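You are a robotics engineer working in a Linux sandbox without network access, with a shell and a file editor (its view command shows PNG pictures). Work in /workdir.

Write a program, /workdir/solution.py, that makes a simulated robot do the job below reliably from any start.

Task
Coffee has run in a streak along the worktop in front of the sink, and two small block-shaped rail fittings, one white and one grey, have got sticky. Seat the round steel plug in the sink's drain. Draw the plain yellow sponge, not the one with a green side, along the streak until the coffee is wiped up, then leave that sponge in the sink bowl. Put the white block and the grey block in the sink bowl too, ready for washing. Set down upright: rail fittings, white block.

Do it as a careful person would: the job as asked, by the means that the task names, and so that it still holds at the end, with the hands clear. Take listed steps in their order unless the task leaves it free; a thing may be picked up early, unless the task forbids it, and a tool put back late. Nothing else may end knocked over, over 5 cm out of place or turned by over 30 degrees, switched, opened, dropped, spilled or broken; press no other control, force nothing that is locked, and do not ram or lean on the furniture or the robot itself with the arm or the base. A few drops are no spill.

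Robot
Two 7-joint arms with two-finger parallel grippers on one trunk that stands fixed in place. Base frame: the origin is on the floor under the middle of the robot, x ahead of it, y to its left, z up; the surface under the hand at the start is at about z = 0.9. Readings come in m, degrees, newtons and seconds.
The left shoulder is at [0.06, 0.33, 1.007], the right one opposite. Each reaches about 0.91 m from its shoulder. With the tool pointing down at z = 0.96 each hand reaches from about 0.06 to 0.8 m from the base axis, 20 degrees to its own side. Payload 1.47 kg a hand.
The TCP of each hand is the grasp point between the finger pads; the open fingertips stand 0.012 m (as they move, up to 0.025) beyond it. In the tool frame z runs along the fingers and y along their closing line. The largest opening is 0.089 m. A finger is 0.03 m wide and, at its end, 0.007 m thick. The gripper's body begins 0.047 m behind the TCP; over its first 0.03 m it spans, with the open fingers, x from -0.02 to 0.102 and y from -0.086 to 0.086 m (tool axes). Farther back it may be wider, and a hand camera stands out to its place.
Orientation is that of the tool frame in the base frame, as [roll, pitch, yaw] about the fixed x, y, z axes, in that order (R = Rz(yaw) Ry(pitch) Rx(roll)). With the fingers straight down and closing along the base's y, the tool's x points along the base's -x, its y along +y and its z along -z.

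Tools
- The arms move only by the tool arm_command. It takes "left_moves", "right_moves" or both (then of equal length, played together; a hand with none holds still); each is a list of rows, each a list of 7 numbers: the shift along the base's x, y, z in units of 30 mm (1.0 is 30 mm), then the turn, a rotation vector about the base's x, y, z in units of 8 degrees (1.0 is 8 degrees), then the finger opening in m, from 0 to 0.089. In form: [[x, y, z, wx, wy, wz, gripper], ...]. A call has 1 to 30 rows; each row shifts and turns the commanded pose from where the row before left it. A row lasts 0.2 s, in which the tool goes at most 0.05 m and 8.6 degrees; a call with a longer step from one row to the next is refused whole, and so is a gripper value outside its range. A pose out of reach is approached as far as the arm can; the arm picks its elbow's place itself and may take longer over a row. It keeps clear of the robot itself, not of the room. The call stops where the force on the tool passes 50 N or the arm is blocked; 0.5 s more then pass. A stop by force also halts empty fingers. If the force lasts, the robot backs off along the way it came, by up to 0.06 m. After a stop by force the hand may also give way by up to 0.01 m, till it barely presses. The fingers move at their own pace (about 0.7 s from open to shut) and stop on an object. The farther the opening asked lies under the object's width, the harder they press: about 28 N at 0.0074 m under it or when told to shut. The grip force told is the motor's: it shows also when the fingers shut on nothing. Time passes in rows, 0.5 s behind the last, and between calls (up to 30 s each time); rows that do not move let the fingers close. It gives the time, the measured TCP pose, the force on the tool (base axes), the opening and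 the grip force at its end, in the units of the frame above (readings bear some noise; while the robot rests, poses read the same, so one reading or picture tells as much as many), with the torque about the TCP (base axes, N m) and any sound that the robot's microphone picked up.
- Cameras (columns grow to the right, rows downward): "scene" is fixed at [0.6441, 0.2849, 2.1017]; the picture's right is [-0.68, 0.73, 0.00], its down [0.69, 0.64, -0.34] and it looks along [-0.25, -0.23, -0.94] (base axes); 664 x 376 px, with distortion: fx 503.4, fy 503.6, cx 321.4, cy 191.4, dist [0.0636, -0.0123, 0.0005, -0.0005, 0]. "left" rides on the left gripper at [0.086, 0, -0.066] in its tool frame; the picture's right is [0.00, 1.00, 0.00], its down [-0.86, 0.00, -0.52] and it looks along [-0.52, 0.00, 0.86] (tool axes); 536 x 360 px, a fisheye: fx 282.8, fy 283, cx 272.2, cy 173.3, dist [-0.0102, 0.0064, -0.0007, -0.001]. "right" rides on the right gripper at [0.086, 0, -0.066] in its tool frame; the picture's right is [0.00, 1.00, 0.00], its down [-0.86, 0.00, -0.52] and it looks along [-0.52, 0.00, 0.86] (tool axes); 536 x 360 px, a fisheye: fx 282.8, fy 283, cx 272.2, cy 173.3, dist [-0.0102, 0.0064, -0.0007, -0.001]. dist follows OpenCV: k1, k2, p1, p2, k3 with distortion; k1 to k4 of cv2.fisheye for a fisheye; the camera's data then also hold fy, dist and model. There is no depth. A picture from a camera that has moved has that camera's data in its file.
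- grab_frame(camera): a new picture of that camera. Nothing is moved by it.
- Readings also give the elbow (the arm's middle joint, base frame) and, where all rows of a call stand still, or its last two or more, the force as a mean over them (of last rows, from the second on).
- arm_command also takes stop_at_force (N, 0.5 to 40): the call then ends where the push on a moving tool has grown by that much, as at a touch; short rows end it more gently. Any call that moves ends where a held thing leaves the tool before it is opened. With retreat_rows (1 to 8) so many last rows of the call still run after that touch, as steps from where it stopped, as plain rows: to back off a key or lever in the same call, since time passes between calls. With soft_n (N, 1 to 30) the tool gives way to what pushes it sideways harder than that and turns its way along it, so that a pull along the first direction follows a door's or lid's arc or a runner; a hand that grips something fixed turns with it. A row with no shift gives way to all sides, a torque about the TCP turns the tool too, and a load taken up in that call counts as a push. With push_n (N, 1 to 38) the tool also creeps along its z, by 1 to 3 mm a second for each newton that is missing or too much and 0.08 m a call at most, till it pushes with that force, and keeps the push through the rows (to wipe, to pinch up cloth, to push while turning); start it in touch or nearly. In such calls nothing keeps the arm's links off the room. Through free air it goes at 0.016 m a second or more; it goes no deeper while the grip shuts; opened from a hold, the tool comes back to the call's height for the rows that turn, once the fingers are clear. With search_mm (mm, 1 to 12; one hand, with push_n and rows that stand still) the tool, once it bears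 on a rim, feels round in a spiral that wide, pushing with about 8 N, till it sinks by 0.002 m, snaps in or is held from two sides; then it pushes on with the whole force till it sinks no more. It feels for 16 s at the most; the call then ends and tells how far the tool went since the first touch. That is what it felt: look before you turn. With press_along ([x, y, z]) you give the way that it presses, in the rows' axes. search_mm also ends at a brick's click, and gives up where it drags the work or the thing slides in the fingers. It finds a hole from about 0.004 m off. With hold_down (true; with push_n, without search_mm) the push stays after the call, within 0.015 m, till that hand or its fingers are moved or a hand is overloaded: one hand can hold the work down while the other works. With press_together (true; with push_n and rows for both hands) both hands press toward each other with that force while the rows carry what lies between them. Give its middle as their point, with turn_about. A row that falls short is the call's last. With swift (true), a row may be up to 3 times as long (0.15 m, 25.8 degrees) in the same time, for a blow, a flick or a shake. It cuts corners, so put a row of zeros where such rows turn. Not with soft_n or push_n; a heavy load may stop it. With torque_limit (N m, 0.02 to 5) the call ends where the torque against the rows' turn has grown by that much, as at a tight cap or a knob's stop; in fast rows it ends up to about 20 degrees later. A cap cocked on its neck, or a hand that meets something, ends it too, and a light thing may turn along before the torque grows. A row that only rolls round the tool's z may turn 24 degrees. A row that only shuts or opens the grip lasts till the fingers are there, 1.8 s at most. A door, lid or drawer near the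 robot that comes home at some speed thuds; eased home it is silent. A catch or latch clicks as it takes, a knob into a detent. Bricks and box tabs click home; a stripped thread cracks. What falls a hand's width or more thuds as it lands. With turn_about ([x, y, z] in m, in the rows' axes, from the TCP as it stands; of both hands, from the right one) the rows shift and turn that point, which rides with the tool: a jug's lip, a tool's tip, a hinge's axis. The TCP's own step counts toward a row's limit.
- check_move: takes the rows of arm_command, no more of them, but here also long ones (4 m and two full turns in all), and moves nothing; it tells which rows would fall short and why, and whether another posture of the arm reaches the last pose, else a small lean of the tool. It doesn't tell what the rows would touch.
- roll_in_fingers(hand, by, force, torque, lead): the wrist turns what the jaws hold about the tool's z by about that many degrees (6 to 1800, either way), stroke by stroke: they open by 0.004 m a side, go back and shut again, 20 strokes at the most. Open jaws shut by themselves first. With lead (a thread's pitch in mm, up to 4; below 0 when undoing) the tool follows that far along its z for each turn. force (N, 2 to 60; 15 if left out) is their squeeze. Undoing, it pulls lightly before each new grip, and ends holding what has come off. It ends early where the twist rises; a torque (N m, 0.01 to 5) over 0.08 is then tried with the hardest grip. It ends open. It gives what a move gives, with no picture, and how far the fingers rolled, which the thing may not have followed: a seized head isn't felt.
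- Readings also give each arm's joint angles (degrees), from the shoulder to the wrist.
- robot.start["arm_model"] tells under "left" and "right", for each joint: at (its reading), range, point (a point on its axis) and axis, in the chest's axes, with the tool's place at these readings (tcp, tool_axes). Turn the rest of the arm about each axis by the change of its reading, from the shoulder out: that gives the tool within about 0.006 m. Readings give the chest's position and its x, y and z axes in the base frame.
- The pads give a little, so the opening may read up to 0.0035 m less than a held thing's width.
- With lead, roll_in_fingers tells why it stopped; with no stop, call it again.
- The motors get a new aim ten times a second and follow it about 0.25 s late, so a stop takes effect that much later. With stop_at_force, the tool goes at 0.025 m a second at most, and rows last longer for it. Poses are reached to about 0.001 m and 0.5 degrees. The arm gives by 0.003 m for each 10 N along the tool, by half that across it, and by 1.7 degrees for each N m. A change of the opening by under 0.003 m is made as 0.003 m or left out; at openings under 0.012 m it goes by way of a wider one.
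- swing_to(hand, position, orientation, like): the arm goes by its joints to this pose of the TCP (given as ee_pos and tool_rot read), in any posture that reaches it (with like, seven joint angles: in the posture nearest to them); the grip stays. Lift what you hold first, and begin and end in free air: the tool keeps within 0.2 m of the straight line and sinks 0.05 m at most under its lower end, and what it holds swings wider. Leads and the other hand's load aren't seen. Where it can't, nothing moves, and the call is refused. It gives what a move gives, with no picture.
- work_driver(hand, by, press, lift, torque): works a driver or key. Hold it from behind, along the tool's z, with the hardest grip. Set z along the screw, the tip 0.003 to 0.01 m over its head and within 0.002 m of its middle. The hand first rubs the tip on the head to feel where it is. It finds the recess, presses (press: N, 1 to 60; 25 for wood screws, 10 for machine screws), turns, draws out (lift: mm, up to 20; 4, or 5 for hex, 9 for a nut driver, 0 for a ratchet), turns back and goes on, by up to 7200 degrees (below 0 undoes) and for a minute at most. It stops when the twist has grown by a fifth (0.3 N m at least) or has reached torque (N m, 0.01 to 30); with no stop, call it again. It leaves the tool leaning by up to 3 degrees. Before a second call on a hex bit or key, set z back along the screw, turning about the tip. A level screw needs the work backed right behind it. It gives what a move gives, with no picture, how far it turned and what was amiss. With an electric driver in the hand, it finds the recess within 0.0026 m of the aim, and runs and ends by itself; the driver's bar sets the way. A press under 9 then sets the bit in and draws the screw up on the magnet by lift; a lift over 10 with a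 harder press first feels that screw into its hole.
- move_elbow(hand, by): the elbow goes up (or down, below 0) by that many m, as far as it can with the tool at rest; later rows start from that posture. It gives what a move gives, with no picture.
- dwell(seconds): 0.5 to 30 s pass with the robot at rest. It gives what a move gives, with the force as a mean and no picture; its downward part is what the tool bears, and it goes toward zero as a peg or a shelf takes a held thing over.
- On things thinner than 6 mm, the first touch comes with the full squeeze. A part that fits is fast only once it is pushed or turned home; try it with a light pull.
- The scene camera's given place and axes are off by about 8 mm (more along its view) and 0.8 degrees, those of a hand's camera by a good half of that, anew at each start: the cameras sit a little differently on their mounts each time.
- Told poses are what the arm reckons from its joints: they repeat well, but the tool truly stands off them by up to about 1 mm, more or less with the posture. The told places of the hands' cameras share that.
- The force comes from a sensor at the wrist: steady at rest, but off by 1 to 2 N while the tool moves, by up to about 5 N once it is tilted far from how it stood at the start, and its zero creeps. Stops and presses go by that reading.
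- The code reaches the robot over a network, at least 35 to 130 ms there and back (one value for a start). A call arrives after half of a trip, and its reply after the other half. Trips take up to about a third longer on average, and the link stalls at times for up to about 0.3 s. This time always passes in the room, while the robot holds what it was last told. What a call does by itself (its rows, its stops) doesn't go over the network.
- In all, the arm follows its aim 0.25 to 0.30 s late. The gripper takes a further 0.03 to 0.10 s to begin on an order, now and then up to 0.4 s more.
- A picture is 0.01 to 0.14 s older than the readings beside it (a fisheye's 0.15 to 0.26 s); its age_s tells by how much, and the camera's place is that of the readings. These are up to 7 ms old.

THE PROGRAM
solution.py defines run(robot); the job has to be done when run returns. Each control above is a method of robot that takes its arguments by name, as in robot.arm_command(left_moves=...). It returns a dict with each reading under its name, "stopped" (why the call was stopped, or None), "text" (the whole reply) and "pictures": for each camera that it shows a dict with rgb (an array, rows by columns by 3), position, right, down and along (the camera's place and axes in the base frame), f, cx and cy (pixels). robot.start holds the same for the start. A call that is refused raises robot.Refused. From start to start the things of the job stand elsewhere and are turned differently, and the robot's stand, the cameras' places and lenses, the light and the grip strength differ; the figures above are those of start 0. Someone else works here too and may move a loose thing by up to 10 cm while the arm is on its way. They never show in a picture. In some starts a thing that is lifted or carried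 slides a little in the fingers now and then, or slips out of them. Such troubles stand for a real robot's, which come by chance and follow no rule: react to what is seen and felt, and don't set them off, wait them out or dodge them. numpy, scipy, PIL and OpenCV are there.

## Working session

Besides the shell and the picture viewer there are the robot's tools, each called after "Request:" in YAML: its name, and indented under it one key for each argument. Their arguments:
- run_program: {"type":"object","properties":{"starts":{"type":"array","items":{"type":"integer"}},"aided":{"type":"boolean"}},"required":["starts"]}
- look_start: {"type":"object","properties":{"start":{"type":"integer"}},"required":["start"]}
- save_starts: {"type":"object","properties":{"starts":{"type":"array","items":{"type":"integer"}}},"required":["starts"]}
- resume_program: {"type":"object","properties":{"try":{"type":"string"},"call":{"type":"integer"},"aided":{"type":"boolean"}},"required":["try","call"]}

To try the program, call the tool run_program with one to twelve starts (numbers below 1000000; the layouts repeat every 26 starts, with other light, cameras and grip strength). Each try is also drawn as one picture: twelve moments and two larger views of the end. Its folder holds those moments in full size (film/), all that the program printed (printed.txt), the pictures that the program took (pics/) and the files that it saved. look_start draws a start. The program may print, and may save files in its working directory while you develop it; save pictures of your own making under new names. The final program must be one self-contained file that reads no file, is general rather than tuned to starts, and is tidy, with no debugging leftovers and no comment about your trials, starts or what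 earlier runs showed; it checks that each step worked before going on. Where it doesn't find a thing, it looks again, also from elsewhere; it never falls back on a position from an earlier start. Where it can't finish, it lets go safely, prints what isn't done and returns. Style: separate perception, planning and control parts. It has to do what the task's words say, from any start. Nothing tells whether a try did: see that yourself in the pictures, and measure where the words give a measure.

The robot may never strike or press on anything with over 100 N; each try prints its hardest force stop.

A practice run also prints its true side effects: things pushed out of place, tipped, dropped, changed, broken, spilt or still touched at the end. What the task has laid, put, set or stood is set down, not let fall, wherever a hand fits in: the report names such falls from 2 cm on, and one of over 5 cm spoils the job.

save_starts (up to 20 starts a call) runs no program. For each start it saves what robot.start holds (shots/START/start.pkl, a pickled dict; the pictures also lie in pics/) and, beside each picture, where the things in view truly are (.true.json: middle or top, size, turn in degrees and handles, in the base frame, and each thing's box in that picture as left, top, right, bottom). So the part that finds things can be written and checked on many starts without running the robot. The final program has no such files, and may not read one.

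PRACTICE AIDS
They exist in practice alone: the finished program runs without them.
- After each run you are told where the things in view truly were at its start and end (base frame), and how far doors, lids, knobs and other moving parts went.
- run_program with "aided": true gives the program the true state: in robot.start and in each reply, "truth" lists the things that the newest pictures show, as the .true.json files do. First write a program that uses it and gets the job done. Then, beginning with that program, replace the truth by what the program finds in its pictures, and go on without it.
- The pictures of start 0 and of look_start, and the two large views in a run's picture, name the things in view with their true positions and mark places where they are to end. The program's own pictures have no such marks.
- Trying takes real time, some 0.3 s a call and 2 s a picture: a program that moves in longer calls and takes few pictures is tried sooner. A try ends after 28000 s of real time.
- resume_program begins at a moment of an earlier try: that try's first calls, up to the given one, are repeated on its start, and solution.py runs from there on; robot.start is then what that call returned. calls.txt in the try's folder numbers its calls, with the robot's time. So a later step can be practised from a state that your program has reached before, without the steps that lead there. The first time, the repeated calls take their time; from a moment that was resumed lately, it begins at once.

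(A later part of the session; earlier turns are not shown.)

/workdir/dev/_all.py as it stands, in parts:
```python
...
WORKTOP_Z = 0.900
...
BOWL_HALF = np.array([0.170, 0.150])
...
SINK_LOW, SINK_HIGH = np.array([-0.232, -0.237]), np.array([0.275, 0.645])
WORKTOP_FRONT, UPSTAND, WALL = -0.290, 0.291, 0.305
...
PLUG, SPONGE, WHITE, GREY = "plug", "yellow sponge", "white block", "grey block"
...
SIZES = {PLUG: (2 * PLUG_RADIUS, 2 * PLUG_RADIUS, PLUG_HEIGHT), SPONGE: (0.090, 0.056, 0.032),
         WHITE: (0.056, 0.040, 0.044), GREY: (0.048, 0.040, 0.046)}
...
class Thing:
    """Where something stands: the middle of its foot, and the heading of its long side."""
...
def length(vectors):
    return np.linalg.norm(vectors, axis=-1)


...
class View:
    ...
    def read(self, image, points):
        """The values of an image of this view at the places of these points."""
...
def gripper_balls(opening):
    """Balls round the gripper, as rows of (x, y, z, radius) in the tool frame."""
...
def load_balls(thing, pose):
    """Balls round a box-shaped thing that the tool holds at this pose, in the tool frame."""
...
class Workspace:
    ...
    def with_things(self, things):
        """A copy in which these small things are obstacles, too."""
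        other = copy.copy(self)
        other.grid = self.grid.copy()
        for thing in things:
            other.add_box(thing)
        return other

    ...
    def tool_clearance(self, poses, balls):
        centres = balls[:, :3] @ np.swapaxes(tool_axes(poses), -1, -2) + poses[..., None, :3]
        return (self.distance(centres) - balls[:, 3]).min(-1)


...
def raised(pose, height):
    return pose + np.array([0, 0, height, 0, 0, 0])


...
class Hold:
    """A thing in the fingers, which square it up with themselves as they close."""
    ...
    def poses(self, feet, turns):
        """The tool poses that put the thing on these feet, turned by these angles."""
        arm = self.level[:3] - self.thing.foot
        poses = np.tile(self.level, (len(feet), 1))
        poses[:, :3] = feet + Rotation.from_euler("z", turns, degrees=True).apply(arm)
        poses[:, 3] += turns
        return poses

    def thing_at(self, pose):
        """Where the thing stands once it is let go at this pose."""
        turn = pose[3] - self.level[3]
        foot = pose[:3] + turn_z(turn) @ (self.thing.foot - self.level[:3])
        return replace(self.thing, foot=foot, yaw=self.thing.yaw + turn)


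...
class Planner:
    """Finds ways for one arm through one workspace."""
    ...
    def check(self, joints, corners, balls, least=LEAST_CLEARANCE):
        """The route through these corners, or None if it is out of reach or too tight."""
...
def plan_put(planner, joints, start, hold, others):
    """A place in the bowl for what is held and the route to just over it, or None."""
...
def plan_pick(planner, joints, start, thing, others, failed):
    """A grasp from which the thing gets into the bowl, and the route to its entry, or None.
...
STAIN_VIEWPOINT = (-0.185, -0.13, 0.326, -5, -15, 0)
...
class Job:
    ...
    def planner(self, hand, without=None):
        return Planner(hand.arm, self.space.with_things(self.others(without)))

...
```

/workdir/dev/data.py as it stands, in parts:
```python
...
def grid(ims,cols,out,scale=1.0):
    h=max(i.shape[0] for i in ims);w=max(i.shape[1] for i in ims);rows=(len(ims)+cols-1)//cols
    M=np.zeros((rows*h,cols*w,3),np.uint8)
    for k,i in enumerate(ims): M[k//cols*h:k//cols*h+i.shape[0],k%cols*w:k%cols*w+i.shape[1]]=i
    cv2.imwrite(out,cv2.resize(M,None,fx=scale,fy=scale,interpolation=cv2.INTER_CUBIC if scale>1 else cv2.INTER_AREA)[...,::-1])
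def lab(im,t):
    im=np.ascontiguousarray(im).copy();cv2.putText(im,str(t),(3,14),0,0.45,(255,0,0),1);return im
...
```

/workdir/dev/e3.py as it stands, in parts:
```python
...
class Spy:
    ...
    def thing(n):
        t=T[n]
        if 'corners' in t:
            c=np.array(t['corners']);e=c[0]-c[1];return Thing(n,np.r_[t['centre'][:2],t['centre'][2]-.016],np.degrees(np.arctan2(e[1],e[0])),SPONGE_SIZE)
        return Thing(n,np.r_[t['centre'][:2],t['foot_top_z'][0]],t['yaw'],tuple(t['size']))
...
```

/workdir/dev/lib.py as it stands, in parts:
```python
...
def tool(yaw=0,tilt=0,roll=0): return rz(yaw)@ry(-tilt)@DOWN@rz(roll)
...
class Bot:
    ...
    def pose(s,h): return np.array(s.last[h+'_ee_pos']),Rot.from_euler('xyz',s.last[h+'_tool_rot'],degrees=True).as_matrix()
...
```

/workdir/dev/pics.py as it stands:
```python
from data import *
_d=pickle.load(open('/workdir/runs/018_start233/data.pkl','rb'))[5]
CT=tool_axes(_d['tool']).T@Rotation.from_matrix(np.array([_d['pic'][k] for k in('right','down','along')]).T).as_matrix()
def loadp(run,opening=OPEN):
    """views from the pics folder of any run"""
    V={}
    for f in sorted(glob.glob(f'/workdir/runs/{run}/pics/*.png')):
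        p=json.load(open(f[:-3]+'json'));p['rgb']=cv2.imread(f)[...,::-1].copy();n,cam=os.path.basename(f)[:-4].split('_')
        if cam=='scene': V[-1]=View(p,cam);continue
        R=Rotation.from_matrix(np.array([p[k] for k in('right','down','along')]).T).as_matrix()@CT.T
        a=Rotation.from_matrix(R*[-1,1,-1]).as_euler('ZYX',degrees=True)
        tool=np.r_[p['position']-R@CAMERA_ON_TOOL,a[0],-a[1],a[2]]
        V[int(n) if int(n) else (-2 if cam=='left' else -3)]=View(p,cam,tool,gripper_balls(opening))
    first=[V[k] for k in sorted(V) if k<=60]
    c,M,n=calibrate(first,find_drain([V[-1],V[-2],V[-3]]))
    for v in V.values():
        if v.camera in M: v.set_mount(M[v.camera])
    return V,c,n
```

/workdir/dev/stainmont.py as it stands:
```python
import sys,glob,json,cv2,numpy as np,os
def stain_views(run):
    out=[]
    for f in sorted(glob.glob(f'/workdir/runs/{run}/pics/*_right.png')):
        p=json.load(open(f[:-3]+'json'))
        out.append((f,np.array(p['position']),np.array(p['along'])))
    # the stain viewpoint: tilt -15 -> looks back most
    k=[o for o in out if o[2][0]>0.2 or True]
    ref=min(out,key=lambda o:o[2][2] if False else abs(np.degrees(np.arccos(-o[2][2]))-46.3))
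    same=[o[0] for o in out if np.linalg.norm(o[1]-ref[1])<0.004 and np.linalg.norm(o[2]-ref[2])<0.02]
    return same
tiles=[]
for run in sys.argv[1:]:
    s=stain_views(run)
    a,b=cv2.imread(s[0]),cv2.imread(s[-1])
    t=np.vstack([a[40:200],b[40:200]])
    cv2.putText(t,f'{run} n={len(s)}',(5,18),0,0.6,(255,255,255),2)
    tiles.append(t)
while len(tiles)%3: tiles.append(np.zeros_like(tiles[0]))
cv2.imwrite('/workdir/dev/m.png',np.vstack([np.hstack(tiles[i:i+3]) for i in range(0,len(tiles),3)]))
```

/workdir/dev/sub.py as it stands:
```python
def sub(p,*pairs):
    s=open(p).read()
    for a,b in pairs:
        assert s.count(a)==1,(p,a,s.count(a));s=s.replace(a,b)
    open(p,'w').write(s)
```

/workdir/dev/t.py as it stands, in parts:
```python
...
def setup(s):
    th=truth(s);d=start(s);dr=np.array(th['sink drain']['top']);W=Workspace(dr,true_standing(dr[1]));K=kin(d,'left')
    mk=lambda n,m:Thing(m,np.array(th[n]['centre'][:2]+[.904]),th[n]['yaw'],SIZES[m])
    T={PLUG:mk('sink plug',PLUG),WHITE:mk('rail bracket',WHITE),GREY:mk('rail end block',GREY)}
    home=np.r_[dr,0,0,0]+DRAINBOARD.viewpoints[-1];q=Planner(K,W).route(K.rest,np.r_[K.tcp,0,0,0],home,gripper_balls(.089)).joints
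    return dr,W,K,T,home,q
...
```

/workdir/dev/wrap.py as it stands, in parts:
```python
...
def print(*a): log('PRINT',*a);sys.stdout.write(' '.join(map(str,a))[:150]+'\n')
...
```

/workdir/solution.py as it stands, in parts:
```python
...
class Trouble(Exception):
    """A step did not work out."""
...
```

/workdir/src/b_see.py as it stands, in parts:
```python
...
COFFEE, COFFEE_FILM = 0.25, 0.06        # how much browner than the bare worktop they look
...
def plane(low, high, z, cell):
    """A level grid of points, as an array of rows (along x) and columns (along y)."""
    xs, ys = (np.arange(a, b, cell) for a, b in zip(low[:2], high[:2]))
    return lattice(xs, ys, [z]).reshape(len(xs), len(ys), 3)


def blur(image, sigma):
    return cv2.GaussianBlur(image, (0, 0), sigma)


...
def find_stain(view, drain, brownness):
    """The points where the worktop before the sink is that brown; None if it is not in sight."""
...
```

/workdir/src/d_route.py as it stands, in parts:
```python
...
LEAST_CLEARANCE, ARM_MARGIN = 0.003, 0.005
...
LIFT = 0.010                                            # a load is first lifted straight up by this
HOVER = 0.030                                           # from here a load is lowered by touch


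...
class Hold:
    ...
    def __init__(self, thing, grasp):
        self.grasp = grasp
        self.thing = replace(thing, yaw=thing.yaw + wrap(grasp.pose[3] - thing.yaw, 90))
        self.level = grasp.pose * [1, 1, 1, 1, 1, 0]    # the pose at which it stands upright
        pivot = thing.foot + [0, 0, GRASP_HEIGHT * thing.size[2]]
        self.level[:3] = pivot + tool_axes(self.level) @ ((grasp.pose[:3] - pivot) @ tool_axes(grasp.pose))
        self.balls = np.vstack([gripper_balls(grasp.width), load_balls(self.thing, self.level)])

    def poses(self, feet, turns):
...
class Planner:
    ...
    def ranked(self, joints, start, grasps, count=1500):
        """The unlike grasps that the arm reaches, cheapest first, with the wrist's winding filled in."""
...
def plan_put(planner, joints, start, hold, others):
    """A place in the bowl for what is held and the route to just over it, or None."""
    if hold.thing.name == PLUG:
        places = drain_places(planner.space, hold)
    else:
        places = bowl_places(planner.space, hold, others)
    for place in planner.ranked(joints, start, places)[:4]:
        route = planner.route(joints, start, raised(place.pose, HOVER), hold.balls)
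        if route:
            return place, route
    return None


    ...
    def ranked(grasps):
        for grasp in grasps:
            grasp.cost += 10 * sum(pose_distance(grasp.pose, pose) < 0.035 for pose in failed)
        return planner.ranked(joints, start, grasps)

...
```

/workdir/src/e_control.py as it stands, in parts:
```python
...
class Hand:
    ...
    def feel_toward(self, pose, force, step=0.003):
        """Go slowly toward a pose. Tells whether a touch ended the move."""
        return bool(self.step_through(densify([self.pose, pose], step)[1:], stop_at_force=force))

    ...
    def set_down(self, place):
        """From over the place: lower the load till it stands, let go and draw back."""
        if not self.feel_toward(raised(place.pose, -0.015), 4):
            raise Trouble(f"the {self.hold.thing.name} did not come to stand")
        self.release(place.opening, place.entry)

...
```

View /workdir/dev/m.png

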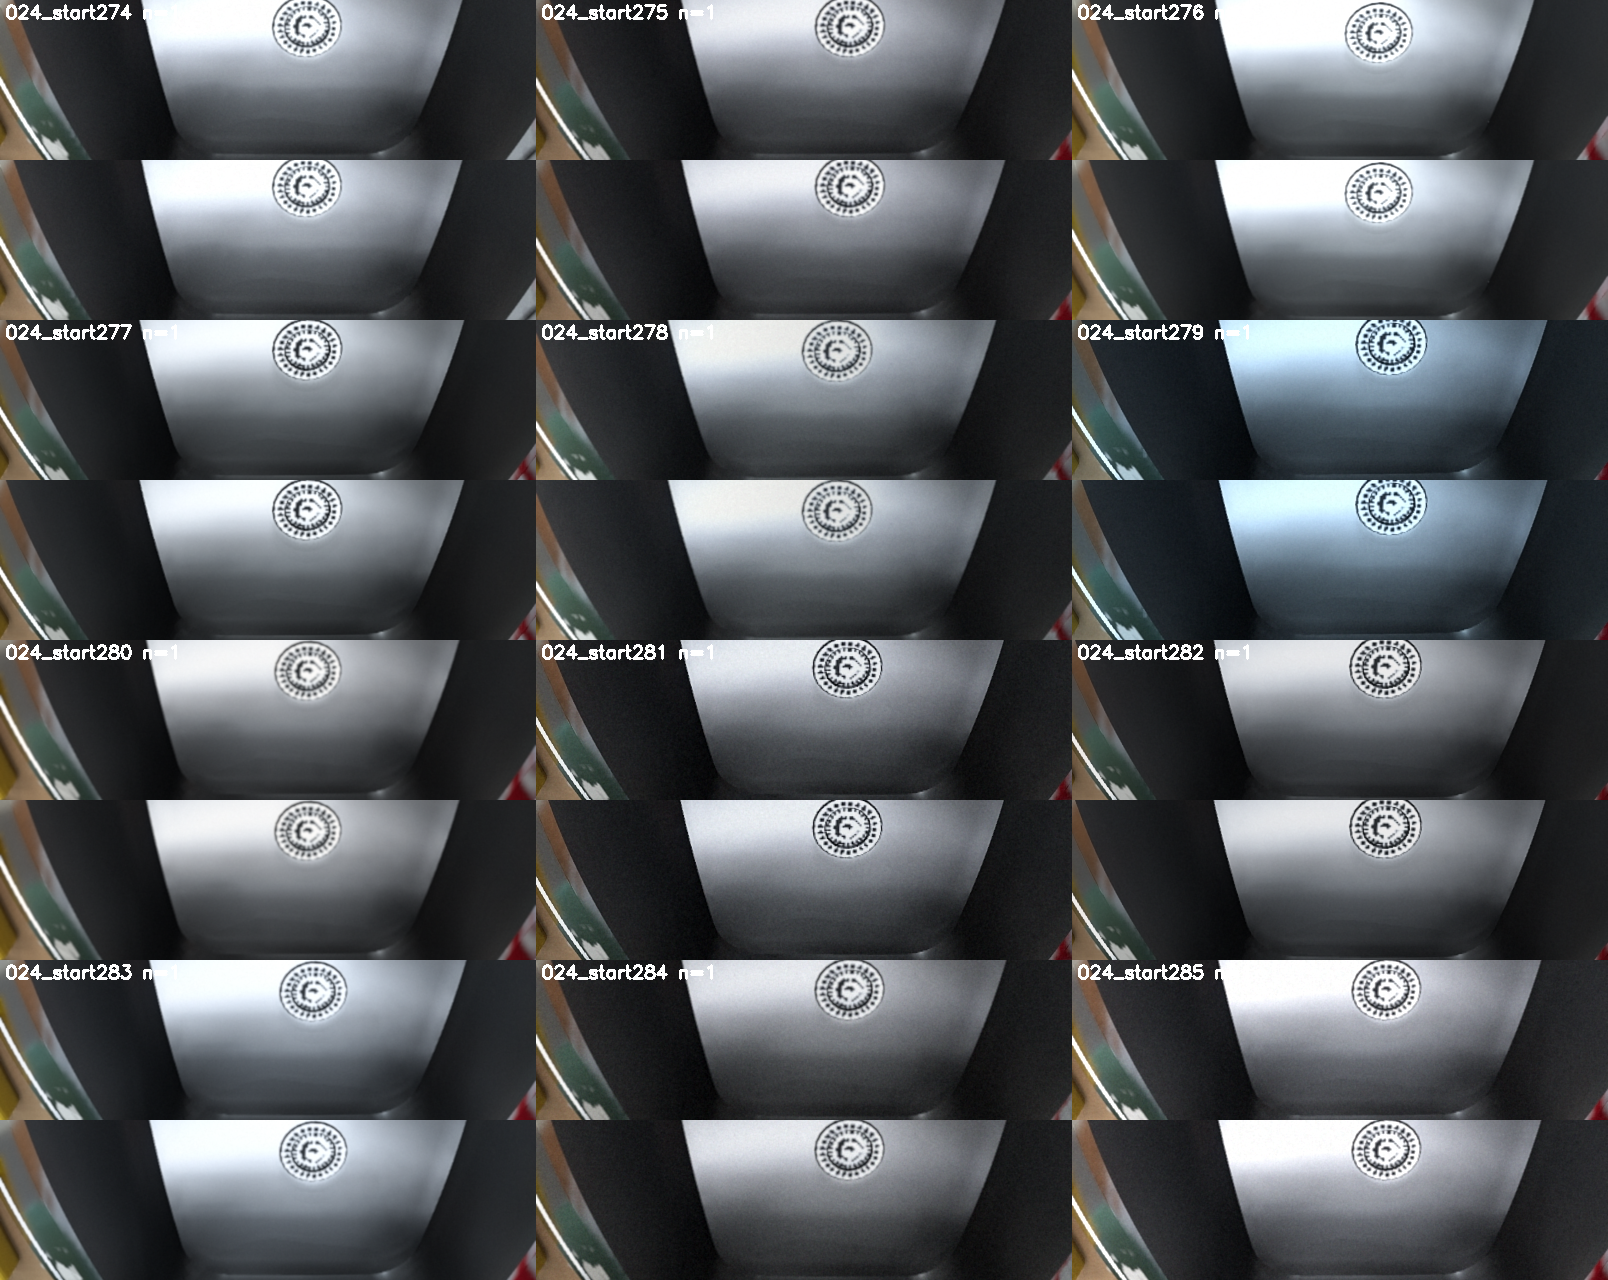

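```bash
cd /workdir; python3 - <<'EOF'
s=open('dev/stainmont.py').read()
a=s.index("    # the stain");b=s.index("    same=")
s=s[:a]+"    ref=max(out,key=lambda r:sum(np.linalg.norm(o[1]-r[1])<0.004 for o in out))\n"+s[b:]
s=s.replace("t=np.vstack([a[40:200],b[40:200]])","t=cv2.resize(np.vstack([a[60:200],b[60:200]]),None,fx=.75,fy=.75,interpolation=cv2.INTER_AREA)")
open('dev/stainmont.py','w').write(s)
EOF
python3 dev/stainmont.py $(cd runs; ls -d 024_*)
```

```text
(no output)
```

View /workdir/dev/m.png

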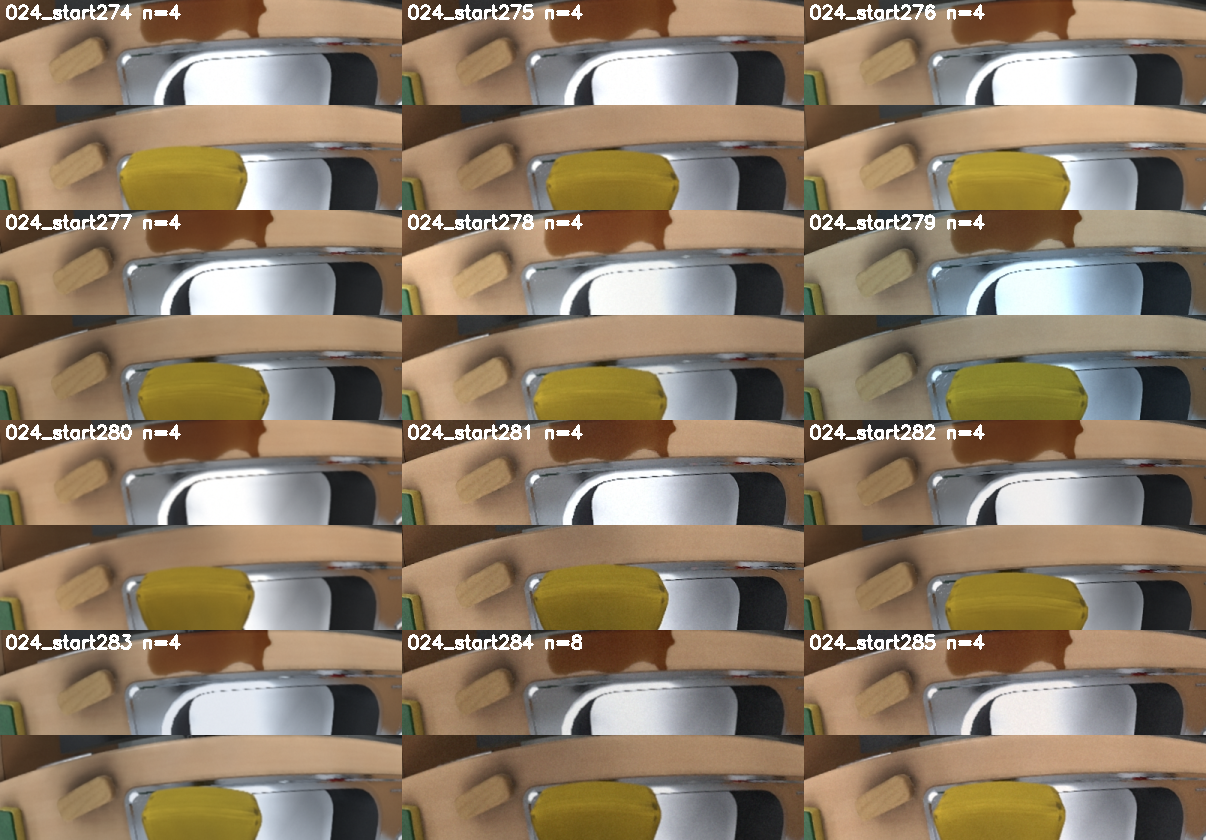

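```bash
cd /workdir; grep -n "COFFEE" -A0 src/b_see.py; sed -n '/^def find_stain/,/^def [a-z]/p' src/b_see.py; cat dev/core.py | head -20; cat dev/data.py | head -40
```

```text
10:COFFEE, COFFEE_FILM = 0.25, 0.06        # how much browner than the bare worktop they look
def find_stain(view, drain, brownness):
    """The points where the worktop before the sink is that brown; None if it is not in sight."""
    grid = plane(drain[:2] + [WORKTOP_FRONT + 0.005, SINK_LOW[1]],
                 drain[:2] + [SINK_LOW[0] - 0.002, BOWL_HALF[1]], WORKTOP_Z, 0.001)
    clear = view.read(view.clear, grid) * ~coloured(view.read(view.rgb, grid), "yellow")
    seen = cv2.erode(clear, np.ones((7, 7))) > 0.99
    if seen.mean() < 0.5:
        return None
    red, _, blue = np.moveaxis(np.log(blur(view.read(view.rgb.astype(np.float32), grid), 1.5) + 5), -1, 0)
    brown = (red - blue > np.percentile((red - blue)[seen], 20) + brownness) & seen
    return grid[cv2.morphologyEx(brown.astype(np.uint8), cv2.MORPH_OPEN, np.ones((4, 4))) > 0]
import sys,glob; sys.path.insert(0,'/workdir/dev')
exec(compile(''.join(open(f).read() for f in sorted(glob.glob('/workdir/src/*.py'))),'/workdir/dev/_all.py','exec'))
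open('/workdir/dev/_all.py','w').write(''.join(open(f).read() for f in sorted(glob.glob('/workdir/src/*.py'))))
import pickle,json
def start(s): return pickle.load(open(f'/workdir/shots/{s}/start.pkl','rb'))
def truth(s):
    th={}
    for c in ['scene','left','right']:
        for t in json.load(open(f'/workdir/shots/{s}/pics/000_{c}.true.json'))['things']: th[t['name']]=t
    return th
def true_standing(y0):
    T=lambda n,x,y,yaw=0,z=0.904:Thing(n,np.array([x,y+y0+0.001,z]),yaw)
    return [T('water bottle',.538,.344),T('red spray',.635,.358,-98),T('white spray',.5,.436,98),T('floor cleaner',.632,.453),T('toilet cleaner',.715,.423),T('washing tub',.64,-.375,0,0.9)]
def kin(d,h): return Kinematics(d['arm_model'][h],np.array(d['chest position']),d['chest axes'])
from core import *
def load(s,run='008'):
    D=pickle.load(open(f'/workdir/runs/{run}_start{s}/data.pkl','rb'))
    for d in D: d['view']=View(d['pic'],d['cam'],d['tool'],gripper_balls(d['opening'] or 0))
    return D
def grid(ims,cols,out,scale=1.0):
    h=max(i.shape[0] for i in ims);w=max(i.shape[1] for i in ims);rows=(len(ims)+cols-1)//cols
    M=np.zeros((rows*h,cols*w,3),np.uint8)
    for k,i in enumerate(ims): M[k//cols*h:k//cols*h+i.shape[0],k%cols*w:k%cols*w+i.shape[1]]=i
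    cv2.imwrite(out,cv2.resize(M,None,fx=scale,fy=scale,interpolation=cv2.INTER_CUBIC if scale>1 else cv2.INTER_AREA)[...,::-1])
def lab(im,t):
    im=np.ascontiguousarray(im).copy();cv2.putText(im,str(t),(3,14),0,0.45,(255,0,0),1);return im
import os
def loadc(s,run='008'):
    D=load(s,run);f=f'/workdir/runs/{run}_start{s}/cal.pkl'
    if not os.path.exists(f):
        c,M,n=calibrate([d['view'] for d in D if d['tag']=='start' or d['tag'][0] in 'LR'],find_drain([d['view'] for d in D[:3]]));pickle.dump((c,M),open(f,'wb'));print('cal',s,len(n))
    c,M=pickle.load(open(f,'rb'))
    for d in D:
        if d['cam'] in M: d['view'].set_mount(M[d['cam']])
    return D,c
SS=(28,29,31,32,33,37,38,41,43,46,47,51)
def tubes(im,v,T,o,n=3):
    for r,pts in T:
        pts=np.array(pts)+o
        for a,b in zip(pts,pts[1:]):
            ax=(b-a)/length(b-a);u=np.cross(ax,[1,0,0.1]);u/=length(u);w=np.cross(ax,u);c=circle(40)
            for t in np.linspace(0,1,n):
                P=a+(b-a)*t+r*(c[:,:1]*u+c[:,1:2]*w)
                for q in v.project(P): cv2.circle(im,tuple(int(x) for x in q),1,(0,255,0),-1)

NAME={'sink plug':PLUG,'yellow sponge':SPONGE,'rail bracket':WHITE,'rail end block':GREY}
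def tt(d,n):
    t=d['truth'][n]
    if 'corners' in t:
        c=np.array(t['corners']);e=c[0]-c[1];return Thing(SPONGE,np.r_[t['centre'][:2],t['centre'][2]-.016],np.degrees(np.arctan2(e[1],e[0])),SIZES[SPONGE])
    return Thing(NAME[n],np.r_[t['centre'][:2],t['foot_top_z'][0]],t['yaw'],tuple(t['size']))
def tags(D,*T): return [d for d in D if d['tag'] in T]
def views(D,*T): return [d['view'] for d in tags(D,*T)]
def crop(v,thing,edges=None,half=0.05,px=220,draw=True):
```

```bash
cd /workdir/dev; cat > t30.py <<'EOF'
from pics import *
ims=[]
for run in sys.argv[1:]:
    V,c,n=loadp(run,0.045)
    R=[(k,v) for k,v in V.items() if v.camera=='right' and k>60]
    goal=np.r_[c,0,0,0]+STAIN_VIEWPOINT
    S=[(k,v) for k,v in R if length(v.tool[:3]-goal[:3])<0.006] if hasattr(R[0][1],'tool') else None
    for k,v in S:
        g=plane(c[:2]+[WORKTOP_FRONT-0.01,SINK_LOW[1]-0.02],c[:2]+[SINK_LOW[0]+0.01,BOWL_HALF[1]+0.02],WORKTOP_Z,0.001)
        rgb=v.read(v.rgb,g);f=v.read(v.rgb.astype(np.float32),g);r,_,b=np.moveaxis(np.log(blur(f,1.5)+5),-1,0)
        d=r-b;d=d-np.percentile(d[15:-12,20:-20],20)
        st=find_stain(v,c,COFFEE_FILM)
        h=cv2.applyColorMap(np.clip(d/0.12*255,0,255).astype(np.uint8),cv2.COLORMAP_JET)[...,::-1]
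        ims.append(lab(np.hstack([rgb.astype(np.uint8),h]),f'{run[-3:]} {k} {len(st)}'))
        print(run,k,len(st),(st-c).min(0)[:2].round(3) if len(st) else '',(st-c).max(0)[:2].round(3) if len(st) else '')
grid(ims,1,'/workdir/dev/m.png',1.2)
EOF
grep -n "class View" -A40 ../src/b_see.py | head -70; OMP_NUM_THREADS=1 python3 t30.py 024_start284 024_start282
```

```text
13:class View:
14-    """A picture together with the camera that took it."""
15-
16-    def __init__(self, picture, camera, tool=None, balls=None):
17-        self.camera = camera
18-        self.rgb = self.raw = np.ascontiguousarray(picture["rgb"])
19-        self.grey = cv2.cvtColor(self.rgb, cv2.COLOR_RGB2GRAY).astype(np.float32)
20-        self.focal = np.array([picture["f"], picture.get("fy", picture["f"])])
21-        self.centre = np.array([picture["cx"], picture["cy"]])
22-        self.dist = np.array(picture["dist"], float)
23-        self.fisheye = picture["model"] == "fisheye"
24-        axes = np.array([picture["right"], picture["down"], picture["along"]]).T
25-        place = picture["position"] if tool is None else tool[:3] + tool_axes(tool) @ CAMERA_ON_TOOL
26-        self.told = np.array(place, float), Rotation.from_matrix(axes).as_matrix()
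27-        self.tool, self.balls = tool, balls
28-        self._edges = {}
29-        self.set_mount(np.zeros(6))
30-
31-    def set_mount(self, error):
32-        """Allow for the camera's mounting error: a shift and a turn (radians) in its own axes."""
33-        position, axes = self.told
34-        self.position = position + axes @ error[:3]
35-        self.axes = axes @ Rotation.from_rotvec(error[3:]).as_matrix()
36-        self._clear = None
37-
38-    def set_cast(self, cast):
39-        """Take the camera's colour cast out of the picture."""
40-        self.rgb = np.clip(self.raw / cast + 0.5, 0, 255).astype(np.uint8)
41-        self._edges = {}
42-
43-    @property
44-    def clear(self):
45-        """An image that is 1 where neither the hand nor its load is in the way."""
46-        if self._clear is None:
47-            self._clear = np.pad(np.ones_like(self.grey[4:, 4:]), 2)
48-            if self.tool is not None:
49-                centres = self.balls[:, :3] @ tool_axes(self.tool).T + self.tool[:3]
50-                depths = length(centres - self.position)
51-                for pixel, radius, depth in zip(self.project(centres), self.balls[:, 3], depths):
52-                    if depth > 0.055 and radius < 0.02:
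53-                        cv2.circle(self._clear, pixel.round().astype(int).tolist(),
024_start284 95 7976 [-0.285 -0.198] [-0.235 -0.031]
024_start284 115 5921 [-0.279 -0.202] [-0.235 -0.03 ]
024_start284 125 0  
024_start284 137 0  
024_start284 146 0  
024_start284 156 40 [-0.254  0.143] [-0.248  0.149]
024_start284 165 24 [-0.253  0.142] [-0.25   0.147]
024_start284 168 0  
024_start282 94 8006 [-0.285 -0.199] [-0.235 -0.031]
024_start282 114 6390 [-0.281 -0.204] [-0.235 -0.03 ]
024_start282 124 0  
024_start282 136 0  
```

View /workdir/dev/m.png

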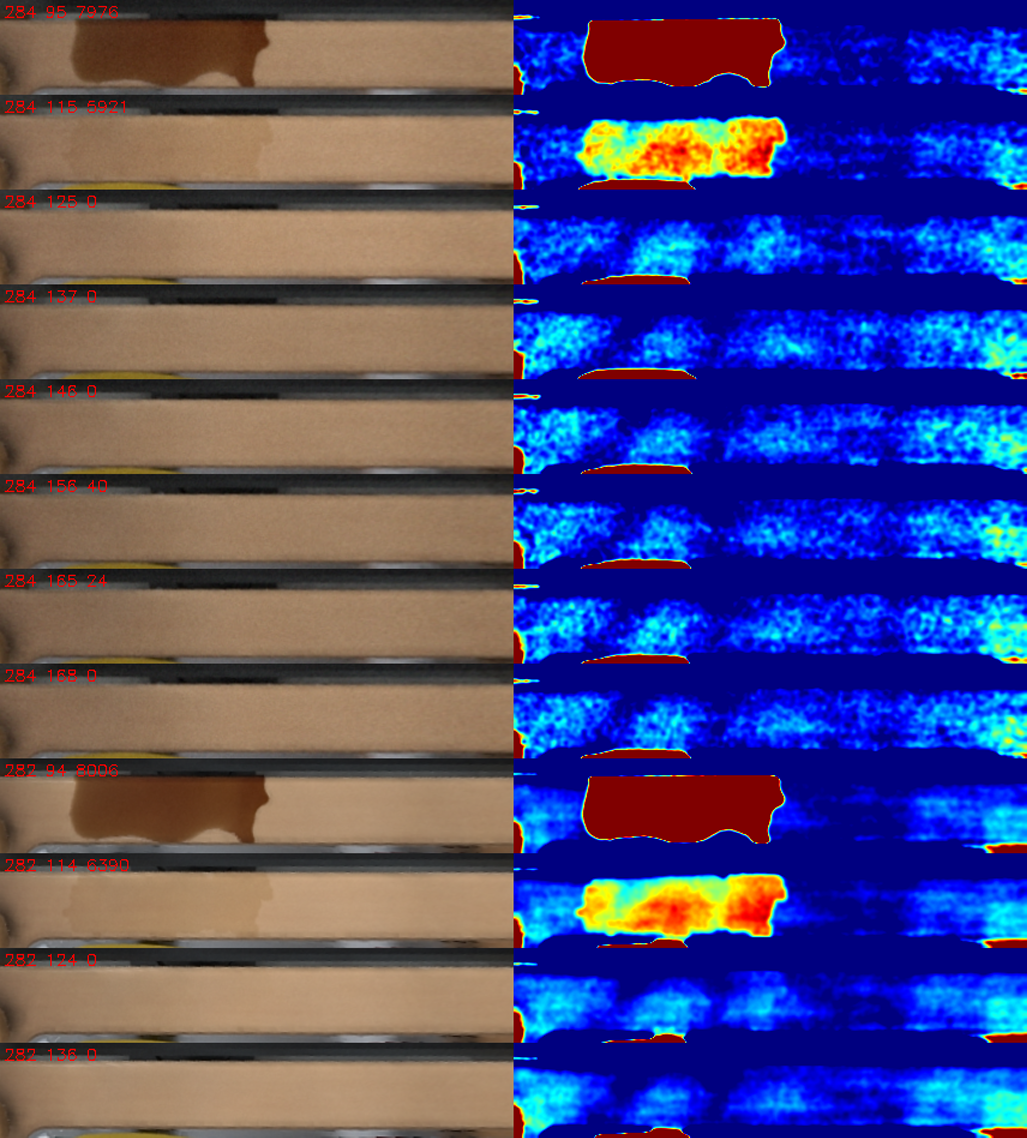

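```bash
cd /workdir; cp -r src dev/src_v2; cat dev/sub.py; ls shots | sort -n | tr '\n' ' '; cd dev; cat > t31.py <<'EOF'
from t import *
def sagb(h,sag):
    load=replace(h.thing,foot=h.thing.foot-[0,0,sag],size=np.add(h.thing.size,[0,0,sag]));return load_balls(load,h.level)
for s in map(int,sys.argv[1:]):
    dr,W,K,T,home,q=setup(s);o=[]
    for n in (PLUG,WHITE,GREY):
        t0=time.time();others=[t for k,t in T.items() if k!=n];P=Planner(K,W.with_things(others))
        plan=plan_pick(P,q,home,T[n],others,[])
        if not plan: o.append(n[:3]+' FAIL');continue
        g,r=plan;h=Hold(T[n],g);on=P.check(r.joints,[g.entry,g.pose],gripper_balls(g.opening));aw=P.check(on.joints,g.way_out,h.balls);pl,r2=plan_put(P,aw.joints,g.way_out[-1],h,others)
        sc=P.space.tool_clearance(r2.poses,sagb(h,0.035))
        down=P.check(r2.joints,[r2.poses[-1],raised(pl.pose,0.012)],gripper_balls(g.width),-1)
        o.append('%s c%.1f rise%2.0f clr%2.0f sag0 %3.0f min %3.0f dn %s len%.2f %.0fs'%(n[:3],g.cost,1000*(g.way_out[1][2]-g.pose[2]),r2.clearance.min()*1000,sc[0]*1000,sc.min()*1000,int(down.clearance.min()*1000) if down else None,len(r2.poses)*.004,time.time()-t0))
        T[n]=h.thing_at(pl.pose)
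        if n==PLUG: T[SPONGE]=Thing(SPONGE,dr+[-.08,-.06,0],0,SIZES[SPONGE])
    print(s,' | '.join(o),flush=True)
EOF
export OMP_NUM_THREADS=1; (python3 t31.py 0 1 2 3 4 5 6 > o1.txt 2>&1 &); python3 t31.py 13 14 15 16 17 21 25 > o2.txt 2>&1; sleep 20; cat o1.txt o2.txt
```

```text
def sub(p,*pairs):
    s=open(p).read()
    for a,b in pairs:
        assert s.count(a)==1,(p,a,s.count(a));s=s.replace(a,b)
    open(p,'w').write(s)
0 1 2 3 4 5 6 7 8 9 10 11 12 13 14 15 16 17 18 19 20 21 22 23 24 25 0 plu c0.5 rise75 clr30 sag0  40 min  -5 dn 16 len0.36 2s | whi c0.6 rise75 clr21 sag0  40 min  -5 dn 20 len0.34 3s | gre c1.8 rise56 clr20 sag0  20 min  -5 dn 21 len0.38 7s
1 plu c0.5 rise75 clr30 sag0  40 min  -5 dn 16 len0.36 2s | whi c0.7 rise69 clr30 sag0  34 min  -5 dn 24 len0.62 3s | gre c1.8 rise69 clr30 sag0  34 min  -5 dn 23 len0.55 6s
2 plu c0.5 rise75 clr30 sag0  40 min  -5 dn 16 len0.38 2s | whi c0.6 rise75 clr15 sag0  40 min  -5 dn 15 len0.36 3s | gre c4.7 rise56 clr21 sag0  21 min  -5 dn 29 len0.48 6s
3 plu c0.5 rise75 clr30 sag0  24 min  -5 dn 16 len0.38 2s | whi c0.6 rise75 clr19 sag0  40 min  -5 dn 19 len0.34 2s | gre c4.5 rise37 clr18 sag0   1 min  -5 dn 25 len0.37 6s
4 plu c0.5 rise75 clr30 sag0  40 min  -5 dn 16 len0.39 2s | whi c0.5 rise75 clr24 sag0  30 min  -5 dn 27 len0.39 2s | gre c1.4 rise69 clr21 sag0  33 min  -5 dn 15 len0.38 2s
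5 plu c0.5 rise75 clr30 sag0  40 min  -5 dn 16 len0.38 2s | whi c0.8 rise69 clr30 sag0  34 min  -5 dn 29 len0.45 2s | gre c8.4 rise37 clr 9 sag0   1 min  -5 dn 19 len0.49 11s
6 plu c0.5 rise75 clr30 sag0  24 min  -5 dn 16 len0.34 2s | whi c0.7 rise69 clr19 sag0  34 min  -5 dn 17 len0.40 2s | gre c7.2 rise37 clr19 sag0   1 min  -5 dn 28 len0.57 14s
13 plu c0.5 rise75 clr30 sag0  40 min  -5 dn 16 len0.37 3s | whi c0.5 rise75 clr30 sag0  40 min  -5 dn 27 len0.41 3s | gre c2.7 rise56 clr26 sag0  21 min  -5 dn 19 len0.38 6s
14 plu c0.5 rise75 clr30 sag0  40 min  -5 dn 16 len0.36 2s | whi c0.5 rise75 clr30 sag0  30 min  -5 dn 27 len0.41 3s | gre c1.6 rise69 clr26 sag0  34 min  -5 dn 22 len0.38 8s
15 plu c0.5 rise75 clr30 sag0  38 min  -5 dn 16 len0.37 2s | whi c0.5 rise75 clr27 sag0  40 min  -5 dn 26 len0.38 3s | gre c4.1 rise69 clr10 sag0  27 min  -5 dn 28 len0.60 7s
16 plu c0.5 rise75 clr30 sag0  40 min  -5 dn 16 len0.38 2s | whi c1.5 rise69 clr30 sag0  34 min  -5 dn 29 len0.68 3s | gre c1.8 rise56 clr30 sag0  21 min  -5 dn 23 len0.37 7s
17 plu c0.5 rise75 clr30 sag0  40 min  -5 dn 16 len0.37 2s | whi c0.5 rise75 clr28 sag0  40 min  -5 dn 27 len0.40 2s | gre c2.6 rise75 clr30 sag0  34 min  -5 dn 23 len0.42 5s
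21 plu c2.5 rise69 clr28 sag0  29 min  -5 dn 17 len0.33 2s | whi c0.8 rise69 clr29 sag0  34 min  -5 dn 25 len0.47 3s | gre c13.1 rise69 clr25 sag0  32 min  -5 dn 29 len0.56 12s
25 plu c0.5 rise75 clr30 sag0  29 min  -5 dn 16 len0.38 2s | whi c0.6 rise75 clr19 sag0  40 min  -5 dn 19 len0.37 2s | gre c10.3 rise69 clr 7 sag0  27 min  -5 dn 29 len0.83 10s
```

```bash
cd /workdir/dev; python3 - <<'EOF'
from sub import sub
sub('/workdir/src/d_route.py',
("""HOVER = 0.030                                           # from here a load is lowered by touch
""","""MOST_SAG = 0.035                                        # a load may slide down so far and still be held
HOVER = MOST_SAG + 0.025                                # from here a load is lowered by touch
"""),
("""        self.balls = np.vstack([gripper_balls(grasp.width), load_balls(self.thing, self.level)])
""","""        self.balls = self.balls_with(0.0)

    def balls_with(self, sag):
        \"\"\"Balls round the gripper and round all that the load fills while it slides down by so much.\"\"\"
        load = replace(self.thing, foot=self.thing.foot - [0, 0, sag],
                       size=np.add(self.thing.size, [0, 0, sag]))
        return np.vstack([gripper_balls(self.grasp.width), load_balls(load, self.level)])
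"""),
("""    \"\"\"A place in the bowl for what is held and the route to just over it, or None.\"\"\"
""","""    \"\"\"A place in the bowl for what is held and the route to over it, or None.

    Where it can, the route leaves room for the load to slide down in the fingers.\"\"\"
"""),
("""    for place in planner.ranked(joints, start, places)[:4]:
        route = planner.route(joints, start, raised(place.pose, HOVER), hold.balls)
""","""    sagged = [balls for balls in map(hold.balls_with, MOST_SAG * np.array([1, 2 / 3, 1 / 3]))
              if planner.space.tool_clearance(start, balls) > 2 * LEAST_CLEARANCE]
    places = planner.ranked(joints, start, places)[:4]
    for place, balls in itertools.product(places, sagged[:1] + [hold.balls]):
        route = planner.route(joints, start, raised(place.pose, HOVER), balls)
"""))
EOF
sed -i 's/r2.clearance.min()\*1000/P.space.tool_clearance(r2.poses,h.balls).min()*1000/' t31.py
export OMP_NUM_THREADS=1; (python3 t31.py 0 1 2 3 4 5 6 7 8 9 10 11 12 > o1.txt 2>&1 &); python3 t31.py 13 14 15 16 17 18 19 20 21 22 23 24 25 > o2.txt 2>&1; sleep 30; cat o1.txt o2.txt
```

```text
0 plu c0.5 rise75 clr55 sag0  40 min  25 dn 16 len0.37 2s | whi c0.6 rise75 clr25 sag0  40 min  25 dn 20 len0.33 2s | gre c1.8 rise56 clr20 sag0  20 min  20 dn 21 len0.41 6s
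1 plu c0.5 rise75 clr57 sag0  40 min  25 dn 16 len0.37 2s | whi c0.7 rise69 clr50 sag0  34 min  25 dn 24 len0.62 3s | gre c1.8 rise69 clr30 sag0  34 min  25 dn 23 len0.54 6s
2 plu c0.5 rise75 clr51 sag0  40 min  25 dn 16 len0.38 3s | whi c0.6 rise75 clr26 sag0  40 min  25 dn 15 len0.35 3s | gre c4.7 rise56 clr14 sag0  21 min  21 dn 16 len0.48 6s
3 plu c0.5 rise75 clr43 sag0  24 min  24 dn 16 len0.37 3s | whi c0.6 rise75 clr26 sag0  40 min  25 dn 19 len0.33 3s | gre c4.5 rise37 clr18 sag0   1 min   1 dn 25 len0.39 6s
4 plu c0.5 rise75 clr56 sag0  40 min  25 dn 16 len0.38 3s | whi c0.5 rise75 clr21 sag0  30 min  25 dn 27 len0.40 3s | gre c1.4 rise69 clr32 sag0  33 min  25 dn 15 len0.39 3s
5 plu c0.5 rise75 clr57 sag0  40 min  25 dn 16 len0.38 3s | whi c0.8 rise69 clr41 sag0  34 min  25 dn 29 len0.46 3s | gre c8.4 rise37 clr 9 sag0   1 min   1 dn 19 len0.50 10s
6 plu c0.5 rise75 clr43 sag0  24 min  24 dn 16 len0.34 2s | whi c0.7 rise69 clr26 sag0  34 min  25 dn 17 len0.39 3s | gre c7.2 rise37 clr19 sag0   1 min   1 dn 28 len0.56 13s
7 plu c0.5 rise75 clr57 sag0  40 min  25 dn 16 len0.38 2s | whi c0.5 rise75 clr23 sag0  40 min  25 dn 22 len0.35 3s | gre c7.2 rise69 clr22 sag0  25 min  22 dn 29 len0.51 13s
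8 plu c0.5 rise75 clr57 sag0  40 min  25 dn 16 len0.37 3s | whi c0.9 rise69 clr47 sag0  34 min  25 dn 29 len0.55 3s | gre c2.3 rise69 clr26 sag0  33 min  25 dn 23 len0.38 6s
9 plu c0.5 rise75 clr56 sag0  40 min  25 dn 16 len0.38 2s | whi c1.0 rise69 clr36 sag0  34 min  25 dn 25 len0.54 3s | gre c0.5 rise75 clr25 sag0  40 min  25 dn 20 len0.35 2s
10 plu c0.5 rise75 clr57 sag0  40 min  25 dn 16 len0.39 2s | whi c0.8 rise69 clr42 sag0  34 min  25 dn 29 len0.48 2s | gre c0.9 rise69 clr40 sag0  34 min  25 dn 26 len0.35 2s
11 plu c0.5 rise75 clr57 sag0  40 min  25 dn 16 len0.38 2s | whi c0.7 rise69 clr48 sag0  34 min  25 dn 24 len0.47 3s | gre c4.5 rise75 clr11 sag0  27 min  25 dn 29 len0.78 6s
12 plu c0.5 rise75 clr52 sag0  40 min  25 dn 16 len0.38 2s | whi c0.5 rise75 clr23 sag0  40 min  25 dn 23 len0.36 3s | gre c4.9 rise69 clr19 sag0  33 min  25 dn 22 len0.44 6s
13 plu c0.5 rise75 clr56 sag0  40 min  25 dn 16 len0.37 3s | whi c0.5 rise75 clr19 sag0  40 min  25 dn 21 len0.40 3s | gre c2.7 rise56 clr41 sag0  21 min  21 dn 19 len0.39 5s
14 plu c0.5 rise75 clr56 sag0  40 min  25 dn 16 len0.36 2s | whi c0.5 rise75 clr19 sag0  30 min  25 dn 21 len0.45 2s | gre c1.6 rise69 clr26 sag0  34 min  25 dn 22 len0.36 7s
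15 plu c0.5 rise75 clr51 sag0  38 min  25 dn 16 len0.38 3s | whi c0.5 rise75 clr21 sag0  40 min  25 dn 21 len0.38 3s | gre c4.1 rise69 clr10 sag0  27 min  25 dn 28 len0.76 7s
16 plu c0.5 rise75 clr56 sag0  40 min  25 dn 16 len0.38 3s | whi c1.5 rise69 clr34 sag0  34 min  25 dn 29 len0.70 4s | gre c1.8 rise56 clr39 sag0  21 min  21 dn 23 len0.37 8s
17 plu c0.5 rise75 clr56 sag0  40 min  25 dn 16 len0.36 3s | whi c0.5 rise75 clr22 sag0  40 min  25 dn 21 len0.38 3s | gre c2.6 rise75 clr29 sag0  34 min  25 dn 23 len0.41 5s
18 plu c0.5 rise75 clr57 sag0  40 min  25 dn 16 len0.36 3s | whi c0.5 rise75 clr22 sag0  40 min  25 dn 21 len0.42 3s | gre c1.6 rise69 clr27 sag0  33 min  25 dn 20 len0.40 8s
19 plu c0.5 rise75 clr43 sag0  25 min  25 dn 16 len0.36 3s | whi c0.5 rise75 clr22 sag0  40 min  25 dn 21 len0.42 3s | gre c2.8 rise37 clr31 sag0   2 min   2 dn 18 len0.37 7s
20 plu c0.5 rise75 clr58 sag0  40 min  25 dn 16 len0.36 3s | whi c0.8 rise69 clr41 sag0  34 min  25 dn 29 len0.45 3s | gre c4.5 rise69 clr10 sag0  19 min  19 dn 25 len0.51 6s
21 plu c2.5 rise69 clr28 sag0  29 min  25 dn 17 len0.35 2s | whi c0.8 rise69 clr35 sag0  34 min  25 dn 25 len0.48 3s | gre c13.1 rise69 clr22 sag0  32 min  25 dn 29 len0.58 13s
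22 plu c0.5 rise75 clr57 sag0  40 min  25 dn 16 len0.36 3s | whi c0.6 rise69 clr25 sag0  34 min  25 dn 21 len0.34 3s | gre c4.8 rise37 clr15 sag0   1 min   1 dn 24 len0.46 6s
23 plu c0.5 rise75 clr57 sag0  40 min  25 dn 16 len0.38 2s | whi c0.6 rise69 clr43 sag0  34 min  25 dn 25 len0.48 3s | gre c3.3 rise56 clr12 sag0  21 min  21 dn 29 len0.43 6s
24 plu c0.5 rise75 clr57 sag0  40 min  25 dn 16 len0.38 2s | whi c0.5 rise69 clr25 sag0  34 min  25 dn 27 len0.41 3s | gre c1.1 rise69 clr40 sag0  34 min  25 dn 26 len0.42 3s
25 plu c0.5 rise75 clr45 sag0  29 min  25 dn 16 len0.38 2s | whi c0.6 rise75 clr26 sag0  40 min  25 dn 19 len0.35 3s | gre c10.3 rise69 clr 8 sag0  27 min  21 dn 29 len0.90 11s
```

```bash
cd /workdir/dev; python3 - <<'EOF'
from sub import sub
sub('/workdir/src/e_control.py',
("""        if not self.feel_toward(raised(place.pose, -0.015), 4):
            raise Trouble(f"the {self.hold.thing.name} did not come to stand")
""","""        lowest = raised(place.pose, -0.015)
        stands = self.feel_toward(lowest, 4)
        if stands and self.pose[2] > place.pose[2] + 0.012:     # a touch this early is made sure of
            stands = self.feel_toward(lowest, 4)
        if not stands:
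            raise Trouble(f"the {self.hold.thing.name} did not come to stand")
"""))
EOF
cd /workdir; cat src/*.py > solution.py; python3 -m py_compile solution.py; awk 'length>108' solution.py; diff dev/final_v2.py solution.py; md5sum solution.py
```

```text
800c800,801
< HOVER = 0.030                                           # from here a load is lowered by touch
---
> MOST_SAG = 0.035                                        # a load may slide down so far and still be held
> HOVER = MOST_SAG + 0.025                                # from here a load is lowered by touch
847c848,854
<         self.balls = np.vstack([gripper_balls(grasp.width), load_balls(self.thing, self.level)])
---
>         self.balls = self.balls_with(0.0)
> 
>     def balls_with(self, sag):
>         """Balls round the gripper and round all that the load fills while it slides down by so much."""
>         load = replace(self.thing, foot=self.thing.foot - [0, 0, sag],
>                        size=np.add(self.thing.size, [0, 0, sag]))
>         return np.vstack([gripper_balls(self.grasp.width), load_balls(load, self.level)])
1071c1078,1080
<     """A place in the bowl for what is held and the route to just over it, or None."""
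---
>     """A place in the bowl for what is held and the route to over it, or None.
> 
>     Where it can, the route leaves room for the load to slide down in the fingers."""
1076,1077c1085,1089
<     for place in planner.ranked(joints, start, places)[:4]:
<         route = planner.route(joints, start, raised(place.pose, HOVER), hold.balls)
---
>     sagged = [balls for balls in map(hold.balls_with, MOST_SAG * np.array([1, 2 / 3, 1 / 3]))
>               if planner.space.tool_clearance(start, balls) > 2 * LEAST_CLEARANCE]
>     places = planner.ranked(joints, start, places)[:4]
>     for place, balls in itertools.product(places, sagged[:1] + [hold.balls]):
>         route = planner.route(joints, start, raised(place.pose, HOVER), balls)
1261c1273,1277
<         if not self.feel_toward(raised(place.pose, -0.015), 4):
---
>         lowest = raised(place.pose, -0.015)
>         stands = self.feel_toward(lowest, 4)
>         if stands and self.pose[2] > place.pose[2] + 0.012:     # a touch this early is made sure of
>             stands = self.feel_toward(lowest, 4)
>         if not stands:
7ce2a6f4dfbb34ec80eeb1cb4dfea39c  solution.py
```

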